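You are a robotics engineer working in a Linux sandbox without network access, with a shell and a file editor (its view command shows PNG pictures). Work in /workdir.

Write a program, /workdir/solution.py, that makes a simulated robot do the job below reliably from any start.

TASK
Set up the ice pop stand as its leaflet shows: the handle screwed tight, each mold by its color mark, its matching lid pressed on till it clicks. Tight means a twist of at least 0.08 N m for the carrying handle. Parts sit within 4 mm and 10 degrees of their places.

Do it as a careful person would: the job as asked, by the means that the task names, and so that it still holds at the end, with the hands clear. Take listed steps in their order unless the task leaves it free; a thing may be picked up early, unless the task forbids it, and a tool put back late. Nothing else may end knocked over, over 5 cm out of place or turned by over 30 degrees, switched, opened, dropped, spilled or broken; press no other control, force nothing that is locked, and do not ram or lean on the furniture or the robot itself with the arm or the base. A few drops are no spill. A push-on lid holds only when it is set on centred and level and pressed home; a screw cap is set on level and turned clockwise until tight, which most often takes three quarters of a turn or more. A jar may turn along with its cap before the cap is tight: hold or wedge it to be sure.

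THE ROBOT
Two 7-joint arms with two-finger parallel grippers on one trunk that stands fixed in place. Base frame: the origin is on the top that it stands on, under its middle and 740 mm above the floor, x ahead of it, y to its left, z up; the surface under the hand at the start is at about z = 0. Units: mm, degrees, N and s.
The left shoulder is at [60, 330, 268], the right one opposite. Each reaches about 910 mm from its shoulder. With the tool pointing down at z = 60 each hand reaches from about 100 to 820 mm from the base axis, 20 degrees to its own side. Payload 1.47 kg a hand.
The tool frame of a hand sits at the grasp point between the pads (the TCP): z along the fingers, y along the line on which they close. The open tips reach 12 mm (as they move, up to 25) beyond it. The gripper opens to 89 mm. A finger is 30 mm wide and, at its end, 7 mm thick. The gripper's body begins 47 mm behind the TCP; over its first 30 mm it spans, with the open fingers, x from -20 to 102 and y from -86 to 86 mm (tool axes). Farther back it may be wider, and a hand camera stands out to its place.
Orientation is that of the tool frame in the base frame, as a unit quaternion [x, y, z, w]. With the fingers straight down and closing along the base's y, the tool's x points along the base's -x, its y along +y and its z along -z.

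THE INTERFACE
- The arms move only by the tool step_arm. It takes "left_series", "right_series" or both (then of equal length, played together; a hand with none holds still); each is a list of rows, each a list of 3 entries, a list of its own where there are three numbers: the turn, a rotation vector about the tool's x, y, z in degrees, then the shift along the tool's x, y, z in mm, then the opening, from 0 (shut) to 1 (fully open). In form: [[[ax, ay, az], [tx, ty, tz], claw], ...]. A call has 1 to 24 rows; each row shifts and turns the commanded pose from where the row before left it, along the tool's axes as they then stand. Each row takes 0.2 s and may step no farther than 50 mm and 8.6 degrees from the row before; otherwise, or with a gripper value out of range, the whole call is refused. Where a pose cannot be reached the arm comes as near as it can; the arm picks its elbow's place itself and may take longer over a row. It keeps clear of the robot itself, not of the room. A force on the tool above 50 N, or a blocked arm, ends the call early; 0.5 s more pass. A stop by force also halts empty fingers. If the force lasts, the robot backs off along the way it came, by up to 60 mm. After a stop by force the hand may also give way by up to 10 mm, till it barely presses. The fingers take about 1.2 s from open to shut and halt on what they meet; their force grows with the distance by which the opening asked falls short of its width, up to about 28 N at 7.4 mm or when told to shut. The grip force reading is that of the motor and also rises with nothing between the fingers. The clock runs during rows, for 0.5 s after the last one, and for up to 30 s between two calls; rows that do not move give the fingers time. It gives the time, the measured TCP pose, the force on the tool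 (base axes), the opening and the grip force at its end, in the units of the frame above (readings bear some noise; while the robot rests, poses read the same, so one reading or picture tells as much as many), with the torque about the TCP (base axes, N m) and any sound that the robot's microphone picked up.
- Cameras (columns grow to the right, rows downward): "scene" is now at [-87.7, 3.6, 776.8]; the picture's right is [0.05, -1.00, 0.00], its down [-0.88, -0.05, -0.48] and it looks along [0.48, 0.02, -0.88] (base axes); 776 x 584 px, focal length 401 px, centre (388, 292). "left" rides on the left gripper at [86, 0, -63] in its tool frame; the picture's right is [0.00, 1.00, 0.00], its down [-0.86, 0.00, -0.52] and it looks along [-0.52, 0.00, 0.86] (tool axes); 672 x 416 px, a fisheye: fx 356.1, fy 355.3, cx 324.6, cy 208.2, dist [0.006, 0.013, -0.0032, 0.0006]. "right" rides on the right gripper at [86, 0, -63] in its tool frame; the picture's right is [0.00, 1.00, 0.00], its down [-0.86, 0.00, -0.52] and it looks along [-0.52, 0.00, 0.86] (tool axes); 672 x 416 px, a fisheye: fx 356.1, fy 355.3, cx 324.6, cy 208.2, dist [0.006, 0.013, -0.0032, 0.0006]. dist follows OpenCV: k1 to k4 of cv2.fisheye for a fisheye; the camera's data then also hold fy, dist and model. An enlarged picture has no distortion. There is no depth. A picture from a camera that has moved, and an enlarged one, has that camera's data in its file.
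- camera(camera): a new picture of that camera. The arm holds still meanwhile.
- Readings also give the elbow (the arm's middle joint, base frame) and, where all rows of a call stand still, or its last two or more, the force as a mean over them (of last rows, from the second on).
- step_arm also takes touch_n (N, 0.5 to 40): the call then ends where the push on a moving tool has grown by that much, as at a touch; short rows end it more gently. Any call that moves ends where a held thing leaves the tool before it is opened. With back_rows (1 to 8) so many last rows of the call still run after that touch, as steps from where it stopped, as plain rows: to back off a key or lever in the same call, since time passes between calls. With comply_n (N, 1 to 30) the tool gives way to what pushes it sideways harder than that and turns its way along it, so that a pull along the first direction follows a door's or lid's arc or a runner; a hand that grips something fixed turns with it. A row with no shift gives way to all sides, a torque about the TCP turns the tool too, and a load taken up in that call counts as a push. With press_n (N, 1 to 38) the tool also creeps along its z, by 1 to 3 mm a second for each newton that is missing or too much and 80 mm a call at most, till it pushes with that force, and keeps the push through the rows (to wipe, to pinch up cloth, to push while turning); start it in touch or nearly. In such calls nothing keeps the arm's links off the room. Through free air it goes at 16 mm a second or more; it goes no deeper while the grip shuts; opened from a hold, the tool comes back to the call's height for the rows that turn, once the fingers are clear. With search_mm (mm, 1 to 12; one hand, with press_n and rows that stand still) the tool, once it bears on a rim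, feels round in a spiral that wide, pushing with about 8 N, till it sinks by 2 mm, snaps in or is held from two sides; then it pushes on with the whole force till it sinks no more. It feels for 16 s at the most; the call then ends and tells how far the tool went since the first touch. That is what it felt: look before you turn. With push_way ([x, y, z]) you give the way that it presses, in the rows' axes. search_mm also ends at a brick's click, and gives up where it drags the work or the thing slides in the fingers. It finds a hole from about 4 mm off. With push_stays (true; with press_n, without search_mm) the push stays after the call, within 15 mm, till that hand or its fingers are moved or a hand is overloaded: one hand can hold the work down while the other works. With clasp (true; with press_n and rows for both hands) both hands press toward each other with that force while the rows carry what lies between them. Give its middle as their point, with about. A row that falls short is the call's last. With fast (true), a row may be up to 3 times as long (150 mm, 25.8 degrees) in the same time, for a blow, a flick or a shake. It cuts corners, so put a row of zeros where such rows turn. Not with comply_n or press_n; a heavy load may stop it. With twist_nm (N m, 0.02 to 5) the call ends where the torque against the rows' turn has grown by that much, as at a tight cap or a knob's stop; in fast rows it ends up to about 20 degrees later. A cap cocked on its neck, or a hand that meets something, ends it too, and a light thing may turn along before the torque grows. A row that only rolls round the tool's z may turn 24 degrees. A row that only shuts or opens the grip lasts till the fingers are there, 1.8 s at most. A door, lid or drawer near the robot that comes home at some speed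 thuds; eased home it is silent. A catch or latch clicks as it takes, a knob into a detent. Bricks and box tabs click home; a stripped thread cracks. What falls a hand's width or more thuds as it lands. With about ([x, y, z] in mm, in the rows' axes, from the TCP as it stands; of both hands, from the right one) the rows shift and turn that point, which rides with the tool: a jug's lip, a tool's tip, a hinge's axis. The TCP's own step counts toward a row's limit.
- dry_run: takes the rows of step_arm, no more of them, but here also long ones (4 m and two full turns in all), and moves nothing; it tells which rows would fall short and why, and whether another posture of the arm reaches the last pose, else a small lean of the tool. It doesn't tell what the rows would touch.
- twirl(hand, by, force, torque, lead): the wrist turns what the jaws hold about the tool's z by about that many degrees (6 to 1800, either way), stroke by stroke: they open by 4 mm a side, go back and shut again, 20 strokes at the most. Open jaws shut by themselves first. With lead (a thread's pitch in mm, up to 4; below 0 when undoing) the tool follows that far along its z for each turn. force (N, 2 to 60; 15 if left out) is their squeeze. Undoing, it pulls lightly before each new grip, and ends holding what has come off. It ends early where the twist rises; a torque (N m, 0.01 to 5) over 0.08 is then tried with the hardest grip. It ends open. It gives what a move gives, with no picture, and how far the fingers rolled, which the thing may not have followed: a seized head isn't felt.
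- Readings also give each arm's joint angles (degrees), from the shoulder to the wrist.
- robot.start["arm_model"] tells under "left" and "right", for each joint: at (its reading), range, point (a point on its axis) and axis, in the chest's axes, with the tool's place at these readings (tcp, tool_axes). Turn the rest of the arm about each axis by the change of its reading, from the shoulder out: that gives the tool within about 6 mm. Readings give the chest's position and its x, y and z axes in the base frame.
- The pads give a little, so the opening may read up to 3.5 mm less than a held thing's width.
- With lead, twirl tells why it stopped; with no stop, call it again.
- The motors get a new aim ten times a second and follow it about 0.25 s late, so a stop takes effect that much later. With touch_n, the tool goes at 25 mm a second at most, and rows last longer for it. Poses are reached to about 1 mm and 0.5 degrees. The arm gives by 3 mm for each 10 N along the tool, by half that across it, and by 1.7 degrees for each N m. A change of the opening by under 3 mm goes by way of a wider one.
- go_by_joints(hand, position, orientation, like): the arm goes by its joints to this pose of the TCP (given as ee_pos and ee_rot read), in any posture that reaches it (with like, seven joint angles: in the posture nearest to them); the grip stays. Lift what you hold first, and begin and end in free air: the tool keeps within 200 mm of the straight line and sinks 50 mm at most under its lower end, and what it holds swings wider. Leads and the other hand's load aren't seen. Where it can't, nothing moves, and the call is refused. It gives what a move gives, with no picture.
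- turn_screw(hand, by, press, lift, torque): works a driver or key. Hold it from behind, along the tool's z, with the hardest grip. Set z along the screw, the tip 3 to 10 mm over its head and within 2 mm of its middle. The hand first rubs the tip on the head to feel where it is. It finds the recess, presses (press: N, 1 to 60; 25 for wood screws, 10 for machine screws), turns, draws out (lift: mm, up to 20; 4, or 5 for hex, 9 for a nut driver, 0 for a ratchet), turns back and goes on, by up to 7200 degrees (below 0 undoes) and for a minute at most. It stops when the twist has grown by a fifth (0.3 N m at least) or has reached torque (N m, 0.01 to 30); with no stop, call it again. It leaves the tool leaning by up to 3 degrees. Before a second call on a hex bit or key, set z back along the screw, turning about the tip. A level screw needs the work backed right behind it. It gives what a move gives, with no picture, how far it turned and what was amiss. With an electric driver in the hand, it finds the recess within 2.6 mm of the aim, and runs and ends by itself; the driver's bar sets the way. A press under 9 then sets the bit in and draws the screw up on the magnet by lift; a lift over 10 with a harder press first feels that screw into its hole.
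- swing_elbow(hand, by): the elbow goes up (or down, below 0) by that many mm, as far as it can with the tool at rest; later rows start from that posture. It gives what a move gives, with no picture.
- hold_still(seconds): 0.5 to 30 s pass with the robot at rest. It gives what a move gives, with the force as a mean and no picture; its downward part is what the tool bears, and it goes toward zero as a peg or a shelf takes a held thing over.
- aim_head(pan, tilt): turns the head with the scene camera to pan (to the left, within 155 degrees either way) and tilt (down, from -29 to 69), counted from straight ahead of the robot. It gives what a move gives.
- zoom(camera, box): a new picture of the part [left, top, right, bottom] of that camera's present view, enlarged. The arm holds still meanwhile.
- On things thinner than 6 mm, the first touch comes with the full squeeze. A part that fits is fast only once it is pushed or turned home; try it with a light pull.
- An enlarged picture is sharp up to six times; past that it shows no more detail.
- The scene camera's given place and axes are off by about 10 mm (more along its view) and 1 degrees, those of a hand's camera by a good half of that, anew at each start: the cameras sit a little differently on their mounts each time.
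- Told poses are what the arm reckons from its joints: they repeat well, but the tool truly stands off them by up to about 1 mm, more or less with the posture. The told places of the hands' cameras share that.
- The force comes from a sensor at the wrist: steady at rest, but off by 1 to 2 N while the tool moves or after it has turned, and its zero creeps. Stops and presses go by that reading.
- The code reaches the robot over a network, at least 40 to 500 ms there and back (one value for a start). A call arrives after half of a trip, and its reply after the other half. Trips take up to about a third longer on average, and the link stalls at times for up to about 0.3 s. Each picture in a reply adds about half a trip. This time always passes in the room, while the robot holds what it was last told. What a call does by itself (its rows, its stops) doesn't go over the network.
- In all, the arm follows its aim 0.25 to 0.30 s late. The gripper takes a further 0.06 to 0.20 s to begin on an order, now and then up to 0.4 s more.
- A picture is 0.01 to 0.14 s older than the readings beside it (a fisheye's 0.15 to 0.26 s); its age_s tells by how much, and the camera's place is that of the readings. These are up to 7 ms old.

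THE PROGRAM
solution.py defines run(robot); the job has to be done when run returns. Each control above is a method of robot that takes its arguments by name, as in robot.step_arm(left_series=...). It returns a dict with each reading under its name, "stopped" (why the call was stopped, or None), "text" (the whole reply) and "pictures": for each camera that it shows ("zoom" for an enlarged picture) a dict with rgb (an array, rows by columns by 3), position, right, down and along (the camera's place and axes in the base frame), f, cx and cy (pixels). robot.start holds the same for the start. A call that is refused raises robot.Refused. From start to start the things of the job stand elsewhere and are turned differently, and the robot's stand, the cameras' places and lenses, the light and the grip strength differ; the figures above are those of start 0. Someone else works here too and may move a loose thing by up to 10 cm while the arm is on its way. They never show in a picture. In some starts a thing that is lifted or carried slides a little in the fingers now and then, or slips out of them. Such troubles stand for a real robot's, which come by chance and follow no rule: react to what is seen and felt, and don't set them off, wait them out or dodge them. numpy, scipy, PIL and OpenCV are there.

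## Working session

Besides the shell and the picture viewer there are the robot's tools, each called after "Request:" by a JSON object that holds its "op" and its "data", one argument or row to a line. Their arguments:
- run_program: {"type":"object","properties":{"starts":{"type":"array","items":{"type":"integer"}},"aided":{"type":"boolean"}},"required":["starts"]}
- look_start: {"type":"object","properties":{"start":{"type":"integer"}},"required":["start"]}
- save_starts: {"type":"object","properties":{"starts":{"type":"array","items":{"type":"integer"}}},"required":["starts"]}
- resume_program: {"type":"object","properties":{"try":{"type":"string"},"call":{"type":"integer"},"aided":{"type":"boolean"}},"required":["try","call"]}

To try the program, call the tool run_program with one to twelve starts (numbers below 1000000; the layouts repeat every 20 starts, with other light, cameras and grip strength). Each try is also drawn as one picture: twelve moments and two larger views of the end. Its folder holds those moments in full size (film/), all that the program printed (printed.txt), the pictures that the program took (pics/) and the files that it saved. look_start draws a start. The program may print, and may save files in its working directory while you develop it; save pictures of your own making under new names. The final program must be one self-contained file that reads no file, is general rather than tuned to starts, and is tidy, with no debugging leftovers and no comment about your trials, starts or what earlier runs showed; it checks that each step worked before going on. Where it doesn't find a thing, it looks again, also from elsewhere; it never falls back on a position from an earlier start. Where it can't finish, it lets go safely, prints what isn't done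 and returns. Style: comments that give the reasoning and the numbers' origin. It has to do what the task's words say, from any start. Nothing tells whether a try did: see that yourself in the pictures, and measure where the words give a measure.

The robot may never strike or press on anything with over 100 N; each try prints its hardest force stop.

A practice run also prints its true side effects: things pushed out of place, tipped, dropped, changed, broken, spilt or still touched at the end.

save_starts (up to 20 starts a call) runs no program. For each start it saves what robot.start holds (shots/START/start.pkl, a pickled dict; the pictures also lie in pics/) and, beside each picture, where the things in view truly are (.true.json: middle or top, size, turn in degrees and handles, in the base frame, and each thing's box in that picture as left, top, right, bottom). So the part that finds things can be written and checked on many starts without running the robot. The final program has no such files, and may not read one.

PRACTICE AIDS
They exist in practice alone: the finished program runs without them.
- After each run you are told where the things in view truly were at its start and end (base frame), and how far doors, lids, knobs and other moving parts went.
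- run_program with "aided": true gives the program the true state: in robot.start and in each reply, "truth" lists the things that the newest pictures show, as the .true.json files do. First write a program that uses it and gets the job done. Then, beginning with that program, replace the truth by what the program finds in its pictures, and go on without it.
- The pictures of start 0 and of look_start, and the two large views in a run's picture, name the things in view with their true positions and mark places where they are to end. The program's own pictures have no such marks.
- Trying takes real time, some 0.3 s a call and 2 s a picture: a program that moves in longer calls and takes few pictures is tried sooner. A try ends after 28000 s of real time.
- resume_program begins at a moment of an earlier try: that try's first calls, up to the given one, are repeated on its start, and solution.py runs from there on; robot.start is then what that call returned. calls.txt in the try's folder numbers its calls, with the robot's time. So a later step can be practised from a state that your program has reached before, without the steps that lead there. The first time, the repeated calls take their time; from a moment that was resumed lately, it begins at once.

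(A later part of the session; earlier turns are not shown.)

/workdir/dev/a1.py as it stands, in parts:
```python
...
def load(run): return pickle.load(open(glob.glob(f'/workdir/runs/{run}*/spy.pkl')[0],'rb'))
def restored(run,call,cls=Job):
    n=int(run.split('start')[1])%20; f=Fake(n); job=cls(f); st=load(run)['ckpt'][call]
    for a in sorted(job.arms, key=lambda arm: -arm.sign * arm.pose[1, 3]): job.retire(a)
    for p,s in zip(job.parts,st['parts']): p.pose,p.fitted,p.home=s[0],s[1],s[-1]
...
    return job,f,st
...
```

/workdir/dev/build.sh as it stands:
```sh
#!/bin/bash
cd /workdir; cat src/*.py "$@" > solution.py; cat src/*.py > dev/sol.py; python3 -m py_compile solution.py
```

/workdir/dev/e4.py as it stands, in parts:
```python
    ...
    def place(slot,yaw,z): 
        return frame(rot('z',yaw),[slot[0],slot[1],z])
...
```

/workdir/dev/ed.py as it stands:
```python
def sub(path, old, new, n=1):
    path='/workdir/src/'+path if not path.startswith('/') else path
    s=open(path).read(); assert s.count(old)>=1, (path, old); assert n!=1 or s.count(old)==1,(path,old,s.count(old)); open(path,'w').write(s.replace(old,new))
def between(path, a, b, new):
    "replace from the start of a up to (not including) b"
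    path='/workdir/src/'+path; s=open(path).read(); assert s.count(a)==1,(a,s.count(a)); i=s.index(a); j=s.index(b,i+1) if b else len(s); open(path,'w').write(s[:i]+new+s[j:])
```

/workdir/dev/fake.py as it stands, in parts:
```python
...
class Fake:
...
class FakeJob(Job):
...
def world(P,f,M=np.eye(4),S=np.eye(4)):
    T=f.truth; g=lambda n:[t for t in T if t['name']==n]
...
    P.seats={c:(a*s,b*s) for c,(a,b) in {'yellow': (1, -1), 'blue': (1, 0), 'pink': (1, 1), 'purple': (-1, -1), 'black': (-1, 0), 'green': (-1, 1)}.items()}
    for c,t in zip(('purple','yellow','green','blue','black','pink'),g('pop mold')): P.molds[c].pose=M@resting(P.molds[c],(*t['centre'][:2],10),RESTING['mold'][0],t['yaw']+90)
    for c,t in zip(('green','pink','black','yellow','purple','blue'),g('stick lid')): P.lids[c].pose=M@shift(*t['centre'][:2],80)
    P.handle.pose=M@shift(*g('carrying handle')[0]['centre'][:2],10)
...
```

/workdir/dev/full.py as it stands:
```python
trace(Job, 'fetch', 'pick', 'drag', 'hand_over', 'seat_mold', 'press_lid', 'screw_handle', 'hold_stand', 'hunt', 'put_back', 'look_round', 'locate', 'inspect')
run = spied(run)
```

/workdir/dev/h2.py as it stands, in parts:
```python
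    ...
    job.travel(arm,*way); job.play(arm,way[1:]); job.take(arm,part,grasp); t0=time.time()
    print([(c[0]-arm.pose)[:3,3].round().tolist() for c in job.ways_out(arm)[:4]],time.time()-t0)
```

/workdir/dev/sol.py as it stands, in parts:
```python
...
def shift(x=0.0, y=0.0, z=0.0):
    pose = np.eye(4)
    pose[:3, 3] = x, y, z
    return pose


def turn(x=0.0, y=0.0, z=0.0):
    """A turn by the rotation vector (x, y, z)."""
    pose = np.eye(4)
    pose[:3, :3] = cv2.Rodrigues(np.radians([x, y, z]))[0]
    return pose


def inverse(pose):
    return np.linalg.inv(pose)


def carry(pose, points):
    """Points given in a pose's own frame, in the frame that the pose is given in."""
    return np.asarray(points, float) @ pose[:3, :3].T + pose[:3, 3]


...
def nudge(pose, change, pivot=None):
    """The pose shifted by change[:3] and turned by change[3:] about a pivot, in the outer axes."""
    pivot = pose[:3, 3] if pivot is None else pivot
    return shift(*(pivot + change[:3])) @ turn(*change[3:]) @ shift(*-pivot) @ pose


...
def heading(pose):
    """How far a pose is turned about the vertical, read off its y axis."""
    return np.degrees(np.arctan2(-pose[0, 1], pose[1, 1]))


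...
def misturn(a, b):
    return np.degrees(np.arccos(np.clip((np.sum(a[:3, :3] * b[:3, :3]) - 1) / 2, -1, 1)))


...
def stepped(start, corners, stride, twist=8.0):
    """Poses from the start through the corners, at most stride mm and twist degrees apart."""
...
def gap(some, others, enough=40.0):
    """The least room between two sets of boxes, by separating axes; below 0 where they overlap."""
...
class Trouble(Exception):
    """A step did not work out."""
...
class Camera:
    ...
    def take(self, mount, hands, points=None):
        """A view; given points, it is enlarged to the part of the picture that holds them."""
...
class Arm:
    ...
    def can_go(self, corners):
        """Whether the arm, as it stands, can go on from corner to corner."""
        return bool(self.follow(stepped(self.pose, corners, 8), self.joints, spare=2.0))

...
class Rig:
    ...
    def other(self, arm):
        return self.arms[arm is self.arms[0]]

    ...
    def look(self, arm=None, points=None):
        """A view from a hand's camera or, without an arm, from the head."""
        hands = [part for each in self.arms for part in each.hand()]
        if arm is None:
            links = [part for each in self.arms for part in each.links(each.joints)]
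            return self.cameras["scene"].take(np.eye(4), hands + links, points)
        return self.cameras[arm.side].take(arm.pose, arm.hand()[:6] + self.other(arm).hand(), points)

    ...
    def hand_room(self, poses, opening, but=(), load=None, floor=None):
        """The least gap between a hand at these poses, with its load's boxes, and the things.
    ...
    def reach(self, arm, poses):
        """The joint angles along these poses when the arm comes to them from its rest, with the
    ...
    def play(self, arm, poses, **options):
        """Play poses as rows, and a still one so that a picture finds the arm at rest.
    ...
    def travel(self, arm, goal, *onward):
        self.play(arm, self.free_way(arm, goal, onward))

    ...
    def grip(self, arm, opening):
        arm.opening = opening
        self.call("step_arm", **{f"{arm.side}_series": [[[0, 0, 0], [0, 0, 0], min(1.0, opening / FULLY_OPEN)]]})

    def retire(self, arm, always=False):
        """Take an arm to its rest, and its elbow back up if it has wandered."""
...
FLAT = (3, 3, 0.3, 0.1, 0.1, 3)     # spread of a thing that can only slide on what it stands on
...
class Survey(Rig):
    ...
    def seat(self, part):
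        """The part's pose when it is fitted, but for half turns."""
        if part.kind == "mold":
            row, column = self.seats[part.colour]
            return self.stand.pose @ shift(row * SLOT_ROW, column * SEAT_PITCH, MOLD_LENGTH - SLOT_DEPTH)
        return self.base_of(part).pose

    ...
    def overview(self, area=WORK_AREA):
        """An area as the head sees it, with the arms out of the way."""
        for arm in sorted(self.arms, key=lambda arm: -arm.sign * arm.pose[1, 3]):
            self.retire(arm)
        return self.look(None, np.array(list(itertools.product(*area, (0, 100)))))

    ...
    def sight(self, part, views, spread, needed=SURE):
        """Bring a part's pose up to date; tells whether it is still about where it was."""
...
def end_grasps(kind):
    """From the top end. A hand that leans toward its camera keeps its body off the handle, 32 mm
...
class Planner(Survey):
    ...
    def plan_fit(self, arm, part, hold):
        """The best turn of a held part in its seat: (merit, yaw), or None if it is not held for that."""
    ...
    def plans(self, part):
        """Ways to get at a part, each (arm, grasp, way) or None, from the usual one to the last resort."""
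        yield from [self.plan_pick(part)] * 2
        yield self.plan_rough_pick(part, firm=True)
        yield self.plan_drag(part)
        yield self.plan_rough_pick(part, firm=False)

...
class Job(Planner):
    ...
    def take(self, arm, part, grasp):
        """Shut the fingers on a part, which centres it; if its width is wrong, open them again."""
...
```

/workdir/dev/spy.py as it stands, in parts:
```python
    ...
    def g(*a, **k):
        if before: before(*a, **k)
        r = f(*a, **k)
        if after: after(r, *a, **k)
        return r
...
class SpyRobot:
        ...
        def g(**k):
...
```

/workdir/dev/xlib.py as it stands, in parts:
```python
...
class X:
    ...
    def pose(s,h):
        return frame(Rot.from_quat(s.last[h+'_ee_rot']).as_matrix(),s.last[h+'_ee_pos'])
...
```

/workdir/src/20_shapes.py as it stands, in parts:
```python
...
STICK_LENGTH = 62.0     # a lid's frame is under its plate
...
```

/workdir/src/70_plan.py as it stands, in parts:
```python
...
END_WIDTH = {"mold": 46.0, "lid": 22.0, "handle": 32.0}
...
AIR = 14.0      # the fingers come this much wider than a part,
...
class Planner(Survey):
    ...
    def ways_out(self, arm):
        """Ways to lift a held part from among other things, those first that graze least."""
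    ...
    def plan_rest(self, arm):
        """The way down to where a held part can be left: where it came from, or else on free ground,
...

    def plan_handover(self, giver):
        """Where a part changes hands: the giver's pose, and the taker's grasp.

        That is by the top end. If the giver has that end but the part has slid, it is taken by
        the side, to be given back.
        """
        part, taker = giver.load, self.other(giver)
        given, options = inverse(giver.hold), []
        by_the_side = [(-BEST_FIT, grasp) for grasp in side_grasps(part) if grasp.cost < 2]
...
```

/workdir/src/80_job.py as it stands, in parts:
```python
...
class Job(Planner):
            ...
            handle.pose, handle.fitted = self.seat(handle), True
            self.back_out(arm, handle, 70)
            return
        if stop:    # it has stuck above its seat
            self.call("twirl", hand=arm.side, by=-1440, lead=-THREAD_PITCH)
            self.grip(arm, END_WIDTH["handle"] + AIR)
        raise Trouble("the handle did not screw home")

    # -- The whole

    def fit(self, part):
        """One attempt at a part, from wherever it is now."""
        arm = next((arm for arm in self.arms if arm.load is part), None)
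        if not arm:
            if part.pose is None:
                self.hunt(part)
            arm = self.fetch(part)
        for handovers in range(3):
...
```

```bash
cd /workdir; cat src/10_geometry.py src/40_arm.py; cat dev/a1.py dev/fake.py
```

```text
import contextlib
import itertools
import re

import cv2
import numpy as np
from scipy.optimize import least_squares, linear_sum_assignment
from scipy.spatial.distance import cdist
from scipy.spatial.transform import Rotation

# ---------------------------------------------------------------------------
# Poses: 4 x 4 matrices; mm and degrees throughout
# ---------------------------------------------------------------------------


def shift(x=0.0, y=0.0, z=0.0):
    pose = np.eye(4)
    pose[:3, 3] = x, y, z
    return pose


def turn(x=0.0, y=0.0, z=0.0):
    """A turn by the rotation vector (x, y, z)."""
    pose = np.eye(4)
    pose[:3, :3] = cv2.Rodrigues(np.radians([x, y, z]))[0]
    return pose


def inverse(pose):
    return np.linalg.inv(pose)


def carry(pose, points):
    """Points given in a pose's own frame, in the frame that the pose is given in."""
    return np.asarray(points, float) @ pose[:3, :3].T + pose[:3, 3]


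def rotation_vector(matrix):
    return Rotation.from_matrix(matrix[:3, :3]).as_rotvec(degrees=True)


def nudge(pose, change, pivot=None):
    """The pose shifted by change[:3] and turned by change[3:] about a pivot, in the outer axes."""
    pivot = pose[:3, 3] if pivot is None else pivot
    return shift(*(pivot + change[:3])) @ turn(*change[3:]) @ shift(*-pivot) @ pose


def level_with(pose, other):
    """The pose moved straight up or down to the other's height."""
    return shift(z=other[2, 3] - pose[2, 3]) @ pose


def raised(pose, height):
    """The pose moved straight up to a height, if it is lower."""
    return shift(z=max(0.0, height - pose[2, 3])) @ pose


def heading(pose):
    """How far a pose is turned about the vertical, read off its y axis."""
    return np.degrees(np.arctan2(-pose[0, 1], pose[1, 1]))


def angle_between(a, b):
    return np.degrees(np.arctan2(np.linalg.norm(np.cross(a, b)), np.dot(a, b)))


def distance(a, b):
    return np.linalg.norm(a[:3, 3] - b[:3, 3])


def misturn(a, b):
    return np.degrees(np.arccos(np.clip((np.sum(a[:3, :3] * b[:3, :3]) - 1) / 2, -1, 1)))


def pointing_down(yaw=0.0, lean=0.0):
    """The tool from above. At yaw 0 its camera is on the -x side; it leans toward the camera."""
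    return turn(z=yaw) @ turn(y=180.0 - lean)


def glide(start, goal, shares, extra_roll=0.0):
    """Poses at these shares of the way: z swings the short way while the tool rolls about it."""
    swing = np.cross(start[:3, 2], goal[:3, 2])
    swing *= angle_between(start[:3, 2], goal[:3, 2]) / (np.linalg.norm(swing) + 1e-12)
    roll = heading(inverse(turn(*swing) @ start) @ goal) + extra_roll
    poses = np.array([turn(*(s * swing)) @ start @ turn(z=s * roll) for s in shares])
    poses[:, :3, 3] = start[:3, 3] + np.outer(shares, goal[:3, 3] - start[:3, 3])
    return poses


def stepped(start, corners, stride, twist=8.0):
    """Poses from the start through the corners, at most stride mm and twist degrees apart."""
    poses = []
    for corner in corners:
        size = max(distance(start, corner) / stride, misturn(start, corner) / twist)
        count = max(1, int(np.ceil(size)))
        poses.extend(glide(start, corner, np.arange(1, count + 1) / count))
        start = corner
    return poses


def grid(step, x=0.0, y=0.0, z=0.0):
    """All shifts, in steps, of up to x, y and z either way."""
    return np.array(list(itertools.product(*[np.arange(-(r // step), r // step + 1) * step for r in (x, y, z)])))


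# A box is the matrix that takes the cube from -1 to 1 onto it, so pose @ box moves it.

def box(x, y, z):
    """The box between these limits."""
    limits = np.array([x, y, z], float)
    return shift(*limits.mean(1)) @ np.diag([*np.ptp(limits, axis=1) / 2, 1.0])


def beam(a, b, half_width):
    """A square beam from point a to point b that reaches on past both by most of its half width."""
    length = np.linalg.norm(b - a)
    lean = np.cross((0, 0, 1), b - a)
    lean *= angle_between((0, 0, 1), b - a) / (np.linalg.norm(lean) + 1e-12)
    across = -half_width, half_width
    return shift(*a) @ turn(*lean) @ box(across, across, (-0.8 * half_width, length + 0.8 * half_width))


def grown(solid, margin):
    return solid @ np.diag([*(1 + margin / np.linalg.norm(solid[:3, :3], axis=0)), 1.0])


def lowest(boxes):
    return (boxes[..., 2, 3] - np.abs(boxes[..., 2, :3]).sum(-1)).min()


def gap(some, others, enough=40.0):
    """The least room between two sets of boxes, by separating axes; below 0 where they overlap."""
    some, others = np.reshape(some, (-1, 4, 4)), np.reshape(others, (-1, 4, 4))
    apart = others[None, :, :3, 3] - some[:, None, :3, 3]
    extent = np.abs(some[:, None, :3, :3]).sum(3) + np.abs(others[None, :, :3, :3]).sum(3)
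    i, j = np.nonzero((np.abs(apart) - extent).max(2) < enough)
    if not len(i):
        return enough
    a, b = some[i, :3, :3].transpose(0, 2, 1), others[j, :3, :3].transpose(0, 2, 1)
    axes = np.concatenate([a, b, np.cross(a[:, :, None], b[:, None]).reshape(-1, 9, 3)], 1)
    length = np.linalg.norm(axes, axis=2)
    room = (np.abs(np.einsum("pak,pk->pa", axes, apart[i, j]))
            - np.abs(axes @ np.concatenate([a, b], 1).transpose(0, 2, 1)).sum(2))
    return min(enough, np.where(length > 1e-3, room / (length + 1e-9), -np.inf).max(1).min())


def blocked(eye, points, boxes):
    """Which points a box hides from the eye. A box that a point merely rests on does not count."""
    if not len(boxes) or not len(points):
        return np.zeros(len(points), bool)
    into = inverse(np.asarray(boxes))
    origin = (into[:, :3, :3] @ eye + into[:, :3, 3])[:, None]
    way = (points - eye) @ into[:, :3, :3].transpose(0, 2, 1) + 1e-12
    low, high = (-1 - origin) / way, (1 - origin) / way
    enter, leave = np.minimum(low, high).max(2), np.maximum(low, high).min(2)
    end = 1 - 4.0 / np.linalg.norm(points - eye, axis=1)
    return ((enter < leave) & (enter > 0) & (enter < end)).any(0)


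# ---------------------------------------------------------------------------
# The robot: its arms' joints and bodies, its moves and its cameras
# ---------------------------------------------------------------------------

FULLY_OPEN = 88.7
PAD_MIDDLE = 8.0        # along the tool's z
CAMERA_IN_TOOL = np.array([86.0, 0.0, -63.0])
CAMERA_PITCH = 31.2     # between the tool's z and the camera's view


class Trouble(Exception):
    """A step did not work out."""


def fingertip(opening):
    """How far the tips reach beyond the TCP: 26 mm at most, as the fingers swing on 55 mm links."""
    return 26 - 55 + np.sqrt(55 ** 2 - (opening / 2 - 9.5) ** 2)


def hand_boxes(opening):
    """The hand in the tool's frame, as measured in pictures from the other hand; pads first."""
    half, tip = opening / 2, fingertip(opening)
    finger = [box((-16, 16), (half, half + 7), (tip - 40, tip)),
              box((-8, 8), (half, half + 13), (tip - 50, tip - 9)),
              shift(0, half + 15, tip - 43) @ turn(x=-40) @ box((-7, 7), (0, 44), (-20, 0)),
              box((-7, 7), (0, min(half + 50, 86)), (-85, -47))]
    body = [box((-20, 28), (-51, 51), (-80, -47)), box((-28, 32), (-51, 51), (-112, -80)),
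            box((-37, 37), (-51, 51), (-150, -112)),
            box((-56, -34), (-17, 17), (-118, -81)),    # plug housing
            box((70, 108), (-16, 16), (-99, -60)),      # camera
            box((30, 95), (-16, 16), (-127, -92)),      # its bracket
            box((-42, 42), (-42, 42), (-290, -150))]    # last link of the arm
    return np.array([turn(z=side) @ part for part in finger for side in (0, 180)] + body)


def viewpoint(point, yaw, slant, away):
    """The tool pose whose camera looks at a point from so far away, slanting from the vertical."""
    pose = pointing_down(yaw, slant - CAMERA_PITCH)
    sight = turn(y=-CAMERA_PITCH)[:3, 2]
    return shift(*point) @ pose @ shift(*-(CAMERA_IN_TOOL + away * sight))


class Camera:
    """A camera with what has been learned of it: its white and its mount's error."""

    def __init__(self, robot, name, picture, mount):
        self.robot, self.name = robot, name
        self.white, self.error = white_of(picture["rgb"]), np.zeros(6)
        self.first, self.first_mount = View(picture, mount[:3, :3], self.white, self.error), mount

    def take(self, mount, hands, points=None):
        """A view; given points, it is enlarged to the part of the picture that holds them."""
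        if points is None:
            picture = self.robot.camera(camera=self.name)["pictures"][self.name]
        else:
            self.first.correct(self.error)
            uv = self.first.project(carry(self.first_mount @ inverse(mount), points))
            size = np.array(self.first.image.shape[1::-1])
            low = np.clip(uv.min(0) - 8, 0, size - 80)
            high = np.clip(uv.max(0) + 8, low + 70, size - 1)
            reply = self.robot.zoom(camera=self.name, box=[int(v) for v in (*low, *high)])
            picture = reply["pictures"]["zoom"]
        return View(picture, mount[:3, :3], self.white, self.error, hands)


class Arm:
    """One arm: its readings, what it holds, and a model of its joints."""

    def __init__(self, start, side):
        self.side, self.sign = side, 1 if side == "left" else -1
        self.load = None            # the part that it holds,
        self.hold = None            # that part's pose in the tool's frame,
        self.held_width = None      # and the opening that it is held with
        self.read(start)
        self.opening = self.width   # as last asked for
        model = start["arm_model"][side]
        chest = shift(*start["chest position"])
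        chest[:3, :3] = np.transpose(start["chest axes"])
        self.zero, self.range = np.array(model["at"]), np.array(model["range"])
        self.range[3, 1] -= 3       # before the elbow's own stop, the forearm meets the upper arm
        self.points = carry(chest, model["point"])
        self.axes = model["axis"] @ chest[:3, :3].T
        self.axes /= np.linalg.norm(self.axes, axis=1)[:, None]
        self.tool = chest @ shift(*model["tcp"]) @ turn(*rotation_vector(np.transpose(model["tool_axes"])))
        self.twists = np.zeros((7, 4, 4))
        self.twists[:, :3, :3] = np.cross(np.eye(3), self.axes[:, None])
        self.twists[:, :3, 3] = np.cross(self.points, self.axes)
        # At rest the hand is out at its side, clear of the other arm and of the head's view.
        self.rest = shift(400, 420 * self.sign, 320) @ pointing_down(135 * self.sign)
        self.rest_joints = self.solve(self.rest, np.array([-15.0, -25, 0, 125, 0, 80, -60]))

    def read(self, reply):
        self.pose = shift(*reply[f"{self.side}_ee_pos"])
        self.pose[:3, :3] = Rotation.from_quat(reply[f"{self.side}_ee_rot"]).as_matrix()
        self.joints = np.array(reply[f"{self.side}_joint angles"])
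        self.width = reply[f"{self.side}_grip_width"]
        self.force = np.array(reply[f"{self.side}_wrist_force"])
        if self.load:
            self.load.pose = self.pose @ self.hold

    def forward(self, joints):
        """The tool's pose, and a point on each joint's axis and that axis."""
        angles = np.radians(joints - self.zero)[:, None, None]
        turns = np.eye(4) + np.sin(angles) * self.twists + (1 - np.cos(angles)) * self.twists @ self.twists
        chain = np.array(list(itertools.accumulate(turns, np.matmul)))
        points = np.einsum("jik,jk->ji", chain[:, :3, :3], self.points) + chain[:, :3, 3]
        return chain[-1] @ self.tool, points, np.einsum("jik,jk->ji", chain[:, :3, :3], self.axes)

    def solve(self, goal, joints):
        """Joint angles for a pose by least steps from the given ones, as the robot takes them."""
        for _ in range(40):
            tool, points, axes = self.forward(joints)
            turning = cv2.Rodrigues(goal[:3, :3] @ tool[:3, :3].T)[0].ravel()
            miss = np.append((goal[:3, 3] - tool[:3, 3]) / 300, turning)    # 300 mm weigh as a radian
            if np.abs(miss).max() < 2e-3:
                return joints
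            slopes = np.vstack([np.cross(axes, tool[:3, 3] - points).T / 300, axes.T])
            step = slopes.T @ np.linalg.solve(slopes @ slopes.T + 1e-3 * np.eye(6), miss)
            joints = joints + np.degrees(step) * min(1, 0.3 / np.abs(step).max())
        return None

    def follow(self, poses, joints, spare):
        """The joint angles along a path; None if one jumps or runs to within spare of its limit."""
        track = []
        for pose in poses:
            after = self.solve(pose, joints)
            if after is None or np.abs(after - joints).max() > 25:
                return None
            room = [np.minimum(q - self.range[:, 0], self.range[:, 1] - q) for q in (joints, after)]
            if ((room[1] < spare) & (room[1] < room[0] - 0.3)).any():
                return None
            track.append(after)
            joints = after
        return track

    def can_go(self, corners):
        """Whether the arm, as it stands, can go on from corner to corner."""
        return bool(self.follow(stepped(self.pose, corners, 8), self.joints, spare=2.0))

    def at_ease(self, joints):
        """Whether a posture leaves good ways on: the wrist bent its usual way, since it can flip over
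        where it is straight, and the elbow not swung in toward the head's pole."""
        return joints[5] > 18 and self.sign * self.forward(joints)[1][3, 1] > 210

    def links(self, joints):
        """Boxes round the upper arm, the forearm and the wrist."""
        tool, points, _ = self.forward(joints)
        shoulder, elbow, wrist = points[[1, 3, 5]]
        return [beam(shoulder, elbow, 65), beam(elbow, wrist, 60), beam(wrist, carry(tool, (0, 0, -247)), 50)]

    def bones(self, joints):
        """Points along the arm's middle line, link by link from its column to the back of its hand."""
        tool, points, _ = self.forward(joints)
        knots = np.array([points[1] * (1, 1, 0), *points[[1, 3, 5]], *carry(tool, ((0, 0, -247), (0, 0, -180)))])
        return np.linspace(knots[:-1], knots[1:], 8, axis=1)

    def hand(self):
        """Boxes round the hand as it stands."""
        return list(self.pose @ hand_boxes(self.width))


from fake import *
import glob
def load(run): return pickle.load(open(glob.glob(f'/workdir/runs/{run}*/spy.pkl')[0],'rb'))
def restored(run,call,cls=Job):
    n=int(run.split('start')[1])%20; f=Fake(n); job=cls(f); st=load(run)['ckpt'][call]
    for a in sorted(job.arms, key=lambda arm: -arm.sign * arm.pose[1, 3]): job.retire(a)
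    for p,s in zip(job.parts,st['parts']): p.pose,p.fitted,p.home=s[0],s[1],s[-1]
    job.fixtures,job.seats=st['fixtures'],st['seats']; vars(job).update(st['extra']); job.place_rack(job.rack); job.backdrop = [job.rack @ LEAFLET, job.rack @ WALL]; job.boards = [job.rack @ b for b in BOARDS]
    return job,f,st
def seg(a0,a1,b0,b1):
    t=np.linspace(0,1,41)[:,None]; A=a0+t*(a1-a0); B=b0+t*(b1-b0)
    return np.linalg.norm(A[:,None]-B,axis=2).min()
def skel(arm,q):
    T,p,_=arm.forward(q); return [p[1]*(1,1,0),p[1],p[3],p[5],carry(T,(0,0,-247)),carry(T,(0,0,-60))]
if __name__=='__main__':
    D=load('017_start107'); print(sorted(D['ckpt']))
    job,f,st=restored('017_start107',239) if 239 in D['ckpt'] else restored('017_start107',238)
    L,R=job.arms; print(L.rest_joints,R.rest_joints); print(np.array(skel(L,L.rest_joints)))
    o,l,h=st['arms'][1]; part=job.parts[l]; print(part.name,h)
    m,yaw=job.plan_fit(R,part,h); way=job.way_in(part,h,yaw)
    for pose in [shift(z=150)@way[0],way[0],way[-1]]:
        q=job.reach(R,[pose])[-1]; a=skel(L,L.rest_joints); b=skel(R,q); print(pose[:3,3],q); print(np.array(b))
        print(np.array([[seg(a[i],a[i+1],b[j],b[j+1]) for j in range(5)] for i in range(5)]).round())
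        print(job.arm_room(R,[pose],[q]))
# offline planner test: kinematic fake robot, vision stubbed
from t1 import *
class Fake:
    class Refused(Exception): pass
    def __init__(s,n):
        s.start=pickle.load(open(f'/workdir/shots/{n}/start.pkl','rb')); s.state=dict(s.start); s.t=0
        s.arms={h:Arm(s.start,h) for h in('left','right')}; s.near=999; s.j4=0
        s.truth=json.load(open(f'/workdir/shots/{n}/pics/000_scene.true.json'))['things']
    def reply(s,stop=None):
        for h,a in s.arms.items():
            s.state.update({h+'_ee_pos':a.pose[:3,3].copy(),h+'_ee_rot':Rotation.from_matrix(a.pose[:3,:3]).as_quat(),h+'_joint angles':a.joints,h+'_grip_width':a.width})
        return dict(s.state,text='',stopped=stop)
    def aim_head(s,**k): return s.reply()
    def dry_run(s,**k): s.dry=getattr(s,'dry',0)+1; assert len(list(k.values())[0])<=24; return dict(text='')
    def twirl(s,**k): return s.reply('torque')
    def camera(s,camera): return dict(pictures=s.start['pictures'])
    def go_by_joints(s,hand,like,**k): a=s.arms[hand]; s.jumps=getattr(s,'jumps',0)+(distance(a.pose,a.rest)>10); a.joints=np.array(like); a.pose=a.rest; s.t+=1; return s.reply()
    def step_arm(s,**k):
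        for h,a in s.arms.items():
            for r,t,c in k.get(h+'_series',[]):
                assert np.linalg.norm(r)<=8.6 and np.linalg.norm(t)<=50,(r,t)
                a.pose=a.pose@shift(*t)@turn(*r); a.joints=a.solve(a.pose,a.joints); a.width=c*88.7; s.t+=.2
                s.near=min(s.near,cdist(*[b.bones(b.joints).reshape(-1,3) for b in s.arms.values()]).min()); s.j4=max(s.j4,a.joints[3])
        s.t+=.7
        return s.reply()
def desc(T): return f"yaw{(heading(T)):.0f} lean{angle_between(T[:3,2],(0,0,-1))*np.sign(T[2,0]*-1+1e-9):.0f}"
class FakeJob(Job):
    verbose=False; noroute=0
    def look(s,*a): return None
    def sight(s,*a): return True
    def sight_load(s,*a): pass
    def pin_to_stand(s,*a): pass
    def look_round(s): s.overview()
    def check_load(s,a): pass
    def hunt(s,p): p.pose=p.hint
    def in_place(s,p,v): p.pose=s.seat(p); return True
    def take(s,arm,part,g):
        s.grip(arm,g.width); arm.load,arm.hold,arm.held_width=part,g.hold,arm.width
        if s.verbose: print(part.name,g.style,arm.side,arm.pose[:3,3].round(),desc(arm.pose),f'cost {g.cost:.1f}')
        return True
    def feel(s,arm,*c,force=6,stride=5):
        s.play(arm,stepped(arm.pose,c,20)); 
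        if force==5 and arm.load.kind=='lid': s.clicks+=1
        return 8 if force==3 else 0
    def route(s,arm,goal,onward=()):
        try: return super().route(arm,goal,onward)
        except Trouble:
            s.noroute+=1
            if s.verbose: print('  no route',arm.side,arm.pose[:3,3].round(),desc(arm.pose),arm.joints.round(),'->',goal[:3,3].round(),desc(goal),(s.reach(arm,[goal]) or [np.zeros(1)])[-1].round())
            raise
    def side_view(s,h,p):
        r=super().side_view(h,p)
        if not r: print('  no side view of',p.name)
        return r
    def plan_hold(s,h,w):
        r=super().plan_hold(h,w); s.held=desc(s.stand.pose@r); return r
    def plan_handover(s,g):
        r=super().plan_handover(g); s.hz.append(int(g.load.middle(r[0]@g.hold)[2]/10+.5)); return r
    def let_go(s,arm):
        s.leans.append(round(angle_between(arm.pose[:3,2],(0,0,-1)))); super().let_go(arm)
def world(P,f,M=np.eye(4),S=np.eye(4)):
    T=f.truth; g=lambda n:[t for t in T if t['name']==n]
    t=g('pop stand')[0]; P.stand.pose=S@M@shift(*t['centre'][:2],37)@turn(z=(t['yaw']+180)%180-90); s=1 if t['yaw']<0 else -1
    P.seats={c:(a*s,b*s) for c,(a,b) in {'yellow': (1, -1), 'blue': (1, 0), 'pink': (1, 1), 'purple': (-1, -1), 'black': (-1, 0), 'green': (-1, 1)}.items()}
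    for c,t in zip(('purple','yellow','green','blue','black','pink'),g('pop mold')): P.molds[c].pose=M@resting(P.molds[c],(*t['centre'][:2],10),RESTING['mold'][0],t['yaw']+90)
    for c,t in zip(('green','pink','black','yellow','purple','blue'),g('stick lid')): P.lids[c].pose=M@shift(*t['centre'][:2],80)
    P.handle.pose=M@shift(*g('carrying handle')[0]['centre'][:2],10)
    rack=shift(*np.mean([l.pose[:3,3] for l in P.lids.values()],0)); P.place_rack(rack); P.backdrop = [rack @ LEAFLET, rack @ WALL]; P.boards = [rack @ b for b in BOARDS]
def dry(n,verbose=True,M=np.eye(4),S=np.eye(4)):
    f=Fake(n); P=FakeJob(f); P.verbose=verbose; P.leans=[]; P.hz=[]; P.held=None; world(P,f,M,S); t0=time.time(); P.overview()
    P.assemble()
    print(n,M[:2,3],P.stand.pose[:2,3].round(),'ok' if all(p.fitted for p in P.parts[1:]) else 'FAIL',f'{f.t:.0f}s sim, {time.time()-t0:.0f}s cpu near {f.near:.0f} j4 {f.j4:.0f} dry {f.dry} noroute {P.noroute} jumps {getattr(f,"jumps",0)} hz {P.hz} leans',P.leans[:6],flush=True)
if __name__=='__main__':
    for a in sys.argv[1:]:
        n,*d=map(int,a.split(',')); dry(n,len(sys.argv)<3,shift(*d[:2]),shift(*d[2:]))
```

```bash
cd /workdir/dev; bash build.sh >/dev/null 2>&1 || (cd ..; bash dev/build.sh); cat > h6.py <<'E'
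from a1 import *
for run,call,name in (('022_start127',623,'blue'),('022_start125',747,'green'),('022_start132',604,'blue')):
    job,f,st=restored(run,call,FakeJob); job.verbose=True
    part=job.lids[name]
    arm,grasp,way=next(filter(None,job.plans(part))); print(run,arm.side,grasp.style,part.pose[:3,2].round(2),(inverse(job.rack)@part.pose)[:3,3].round())
    job.travel(arm,*way); job.play(arm,way[1:]); job.take(arm,part,grasp)
    things = job.things([part])
    print('gaps',[(i,round(gap(part.pose @ part.solid, t),1)) for i,t in enumerate(things) if gap(part.pose @ part.solid, t)<2])
    whole = [thing for thing in things if gap(part.pose @ part.solid, thing) > -2]
    axis=part.pose[:3,2]
    for length in (0,15,30,45,70):
        corners = [shift(*(length * axis)) @ shift(z=up) @ arm.pose for up in (2, 110)]
        legs = (stepped(arm.pose, corners[:1], 5), whole), (stepped(corners[0], corners[1:], 5), things)
        print(length, arm.can_go(corners), round(job.hand_room(legs[0][0] + legs[1][0], arm.width, [part], floor=0),1), [round(sum(1 - gap(pose @ arm.hold @ part.solid, solids, enough=1.0) for pose in poses),1) for poses,solids in legs])
E
python3 h6.py
```

```text
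022_start127 left rough [ 0.9  -0.13  0.42] [ 61. -90.  11.]
blue lid rough left [484.  14. 115.] yaw-7 lean-5 cost 3.9
gaps [(0, np.float64(-17.0)), (3, np.float64(1.7))]
0 True 10.5 [0.0, np.float64(18.5)]
15 True 2.4 [0.0, np.float64(4.8)]
30 True -6.9 [0.0, 0.0]
45 True -16.3 [0.0, 0.0]
70 True -31.8 [0.0, 0.0]
022_start125 left rough [-0.9  -0.08  0.44] [-60.  70.  11.]
green lid rough left [278.  74. 112.] yaw-175 lean-4 cost 3.5
gaps [(0, np.float64(-17.5)), (26, np.float64(0.9))]
0 True 10.6 [np.float64(0.1), np.float64(21.4)]
15 True 1.6 [np.float64(29.6), np.float64(42.5)]
30 True -0.3 [np.float64(61.0), np.float64(42.8)]
45 True -0.4 [np.float64(91.2), np.float64(61.1)]
70 True -0.3 [np.float64(139.7), np.float64(20.6)]
022_start132 right rough [ 0.27  0.89 -0.37] [-141.  -66.  -15.]
blue lid rough right [ 203. -121.   97.] yaw33 lean58 cost 15.0
gaps [(4, np.float64(1.0)), (5, np.float64(-0.0)), (7, np.float64(0.4))]
0 True 3.5 [np.float64(1.0), np.float64(17.3)]
15 True -4.4 [np.float64(9.8), np.float64(50.1)]
30 True -10.0 [np.float64(32.5), np.float64(100.6)]
45 True -16.5 [np.float64(73.3), np.float64(145.1)]
70 True -23.2 [np.float64(178.9), np.float64(247.6)]
```

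```bash
cd /workdir/dev; cat > /tmp/e.py <<'E'
from ed import *
between('70_plan.py','    def ways_out(self, arm):','    def plan_rest(self, arm):','''    def ways_out(self, arm):
        """Ways to lift a held part from among other things, those first that graze least."""
        part, options = arm.load, []
        things = self.things([part])
        # What it seems to pass through has a hole there, about half way down a lid's stick. In that
        # it can swing upright and then leave along its own length.
        whole = [thing for thing in things if gap(part.pose @ part.solid, thing) > -2]
        hole, hinge = carry(part.pose, (0, 0, -STICK_LENGTH / 2)), np.cross(part.pose[:3, 2], (0, 0, 1))
        swung = [nudge(arm.pose, np.append((0, 0, 0), swing * hinge), hole) for swing in (0, 15, 30, 45)]
        draws = [(first, (first @ arm.hold)[:3, 2], whole) for first in swung[:1 if len(whole) == len(things) else 4]]
        draws += [(arm.pose, axis, things) for axis in (*np.eye(3)[:2], arm.pose[:3, 2])]
        for (first, axis, in_the_way), length in itertools.product(draws, (0, 15, -15, 30, -30, 45, -45, 70, -70)):
            corners = [shift(z=2) @ first] + [shift(*(length * axis)) @ shift(z=up) @ first for up in (2, 110)]
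            legs = (stepped(arm.pose, corners[:2], 5), in_the_way), (stepped(corners[1], corners[2:], 5), things)
            if (length * axis[2] > -2 and (length or in_the_way is whole) and arm.can_go(corners)
                    and self.hand_room(legs[0][0] + legs[1][0], arm.width, [part], floor=0) > -1):
                grazing = sum(1 - gap(pose @ arm.hold @ part.solid, solids, enough=1.0)
                              for poses, solids in legs for pose in poses)
                options.append((grazing + (abs(length) + misturn(arm.pose, first)) / 15, corners))
        return [corners for _, corners in sorted(options, key=lambda option: option[0])]

''')
E
cat ed.py; PYTHONPATH=. python3 /tmp/e.py; cd ..; bash dev/build.sh dev/spy.py dev/full.py; cd dev; sed -i 's/print(\[(c\[0\]-arm.pose)\[:3,3\].round().tolist() for c in/print([(round(misturn(c[0],arm.pose)),(c[1]-c[0])[:3,3].round().tolist()) for c in/' h2.py; python3 h2.py; grep -n "def ways_out\|def plan_rest" ../src/70_plan.py
```

```text
def sub(path, old, new, n=1):
    path='/workdir/src/'+path if not path.startswith('/') else path
    s=open(path).read(); assert s.count(old)>=1, (path, old); assert n!=1 or s.count(old)==1,(path,old,s.count(old)); open(path,'w').write(s.replace(old,new))
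def between(path, a, b, new):
    "replace from the start of a up to (not including) b"
    path='/workdir/src/'+path; s=open(path).read(); assert s.count(a)==1,(a,s.count(a)); i=s.index(a); j=s.index(b,i+1) if b else len(s); open(path,'w').write(s[:i]+new+s[j:])
022_start127 left rough [ 0.9  -0.13  0.42]
blue lid rough left [484.  14. 115.] yaw-7 lean-5 cost 3.9
[(14, [23.0, -3.0, 19.0]), (27, [18.0, -3.0, 24.0]), (14, [35.0, -5.0, 28.0]), (41, [12.0, -2.0, 27.0])] 0.41328883171081543
022_start125 left rough [-0.9  -0.08  0.44]
green lid rough left [278.  74. 112.] yaw-175 lean-4 cost 3.5
[(27, [-18.0, -2.0, 24.0]), (40, [-12.0, -1.0, 27.0]), (27, [-27.0, -2.0, 36.0]), (40, [-18.0, -2.0, 41.0])] 0.43495893478393555
022_start132 right rough [ 0.27  0.89 -0.37]
blue lid rough right [ 203. -121.   97.] yaw33 lean58 cost 15.0
[(0, [-4.0, -13.0, 6.0]), (0, [0.0, 0.0, 0.0]), (0, [0.0, -15.0, 0.0]), (0, [0.0, -30.0, 0.0])] 0.2695882320404053
240:    def ways_out(self, arm):
261:    def plan_rest(self, arm):
```

```bash
cd /workdir/dev; cat > s1.py <<'E'
# which stand poses leave some part without a fitting
from a1 import *
f=Fake(14); P=FakeJob(f); P.leans=[];P.hz=[]; world(P,f); P.overview()
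base=P.stand.pose.copy(); print(base[:2,3],heading(base), P.rack[:2,3])
order=[P.handle,*P.molds.values(),*P.lids.values()]
def missing(pose):
    P.stand.pose=pose
    for p in order: p.pose=None
    bad=[]
    for p in order:
        ok=any(P.plan_fit(a,p,g.hold) for g in end_grasps(p.kind) for a in P.arms)
        if not ok: bad.append(p.name)
        p.pose=P.seat(p)
    return bad
for x in (130,150,170,185,200):
  for y in (-100,-50,0,50,100):
    t0=time.time(); print(x,y,[(h,len(missing(shift(x,y,37)@turn(z=h)))) for h in (-55,-30,0,30,55)],round(time.time()-t0),flush=True)
E
timeout 560 python3 s1.py; python3 - <<'E'
import json
for n in range(20):
    T=json.load(open(f'/workdir/shots/{n}/pics/000_scene.true.json'))['things']
    t=[t for t in T if t['name']=='pop stand'][0]; l=[t['centre'] for t in T if t['name']=='stick lid']
    print(n,[round(v) for v in t['centre'][:2]],round(t['yaw']),round(sum(c[0] for c in l)/6),round(sum(c[1] for c in l)/6))
E
```

```text
[234.   4.] -56.0 [444.   7.]
130 -100 [(-55, 6), (-30, 6), (0, 4), (30, 5), (55, 4)] 11
130 -50 [(-55, 4), (-30, 4), (0, 4), (30, 2), (55, 4)] 5
130 0 [(-55, 3), (-30, 4), (0, 2), (30, 4), (55, 3)] 4
130 50 [(-55, 4), (-30, 2), (0, 4), (30, 4), (55, 4)] 5
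130 100 [(-55, 4), (-30, 5), (0, 4), (30, 6), (55, 6)] 11
150 -100 [(-55, 4), (-30, 2), (0, 4), (30, 2), (55, 2)] 7
150 -50 [(-55, 2), (-30, 4), (0, 3), (30, 2), (55, 3)] 4
150 0 [(-55, 2), (-30, 4), (0, 2), (30, 4), (55, 2)] 4
150 50 [(-55, 3), (-30, 2), (0, 3), (30, 4), (55, 2)] 4
150 100 [(-55, 2), (-30, 2), (0, 4), (30, 2), (55, 4)] 8
170 -100 [(-55, 3), (-30, 0), (0, 3), (30, 0), (55, 1)] 5
170 -50 [(-55, 2), (-30, 4), (0, 2), (30, 1), (55, 2)] 3
170 0 [(-55, 2), (-30, 2), (0, 2), (30, 2), (55, 2)] 3
170 50 [(-55, 2), (-30, 1), (0, 2), (30, 4), (55, 2)] 3
170 100 [(-55, 1), (-30, 0), (0, 3), (30, 0), (55, 3)] 6
185 -100 [(-55, 0), (-30, 0), (0, 0), (30, 0), (55, 0)] 3
185 -50 [(-55, 0), (-30, 1), (0, 0), (30, 0), (55, 1)] 2
185 0 [(-55, 1), (-30, 2), (0, 1), (30, 2), (55, 1)] 2
185 50 [(-55, 1), (-30, 0), (0, 0), (30, 1), (55, 0)] 2
185 100 [(-55, 0), (-30, 0), (0, 0), (30, 0), (55, 0)] 3
200 -100 [(-55, 0), (-30, 0), (0, 0), (30, 0), (55, 0)] 2
200 -50 [(-55, 0), (-30, 0), (0, 0), (30, 0), (55, 0)] 1
200 0 [(-55, 0), (-30, 0), (0, 0), (30, 0), (55, 0)] 1
200 50 [(-55, 0), (-30, 0), (0, 0), (30, 0), (55, 0)] 1
200 100 [(-55, 0), (-30, 0), (0, 0), (30, 0), (55, 0)] 2
0 [240, -3] -94 394 7
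1 [200, 13] 87 394 7
2 [303, 43] -90 444 57
3 [253, 43] -90 394 57
4 [294, 1] 92 444 7
5 [203, -7] -90 344 7
6 [303, -7] -90 444 7
7 [200, 103] -98 394 107
8 [293, 6] -89 444 7
9 [203, -7] -90 344 7
10 [303, -7] -90 444 7
11 [303, -7] -90 444 7
12 [203, -7] -90 344 7
13 [303, -7] -90 444 7
14 [234, 4] -146 444 7
15 [203, -57] -90 344 -43
16 [298, 14] -91 444 7
17 [290, -1] -94 444 7
18 [303, -7] -90 444 7
19 [303, -7] -90 444 7
```

```bash
cd /workdir/dev; cat > /tmp/e.py <<'E'
from ed import *
sub('70_plan.py','''    def plan_handover(self, giver):''','''    def plan_carry(self):
        """The hand, its way down to the fitted handle's knob, and a shift away from the robot for the
        stand. At 40 mm, it still counts as being in its place."""
        group = [part for part in self.parts if part.fitted or part is self.stand]
        things, solid = self.things(group) + self.boards, self.stand.pose @ self.stand.solid
        step = max((shift(*(40 * turn(z=yaw)[:3, 0])) for yaw in (0, 20, -20, 40, -40)),
                   key=lambda step: gap(step @ solid, things, enough=15.0))
        for arm, grasp in itertools.product(self.arms, end_grasps("handle")):
            way = [shift(z=up) @ self.handle.pose @ grasp.tool for up in (70, 0)]
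            path = way + [step @ pose for pose in way[::-1]]
            if gap(step @ solid, things) > 2 and self.hand_room(path, grasp.opening, group) > 3 and self.reach(arm, path):
                return arm, way, step
        raise Trouble("there is no room to move the stand")

    def plan_handover(self, giver):''')
sub('80_job.py','''    # -- The whole
''','''    def carry_stand(self):
        """Carry the stand a little way out by its handle, just clear of the table."""
        arm, way, step = self.plan_carry()
        self.retire(self.other(arm))
        self.grip(arm, END_WIDTH["handle"] + AIR)
        self.travel(arm, *way)
        if not self.sight(self.stand, [self.look(arm)], FLAT):
            raise Trouble("the stand is not where it was")
        goal = shift(*(self.handle.pose - way[1] @ ZZZ
''') if 0 else None
E
PYTHONPATH=. python3 /tmp/e.py; sed -n '/def plan_carry/,/def plan_handover/p' ../src/70_plan.py | head -3
```

```text
    def plan_carry(self):
        """The hand, its way down to the fitted handle's knob, and a shift away from the robot for the
        stand. At 40 mm, it still counts as being in its place."""
```

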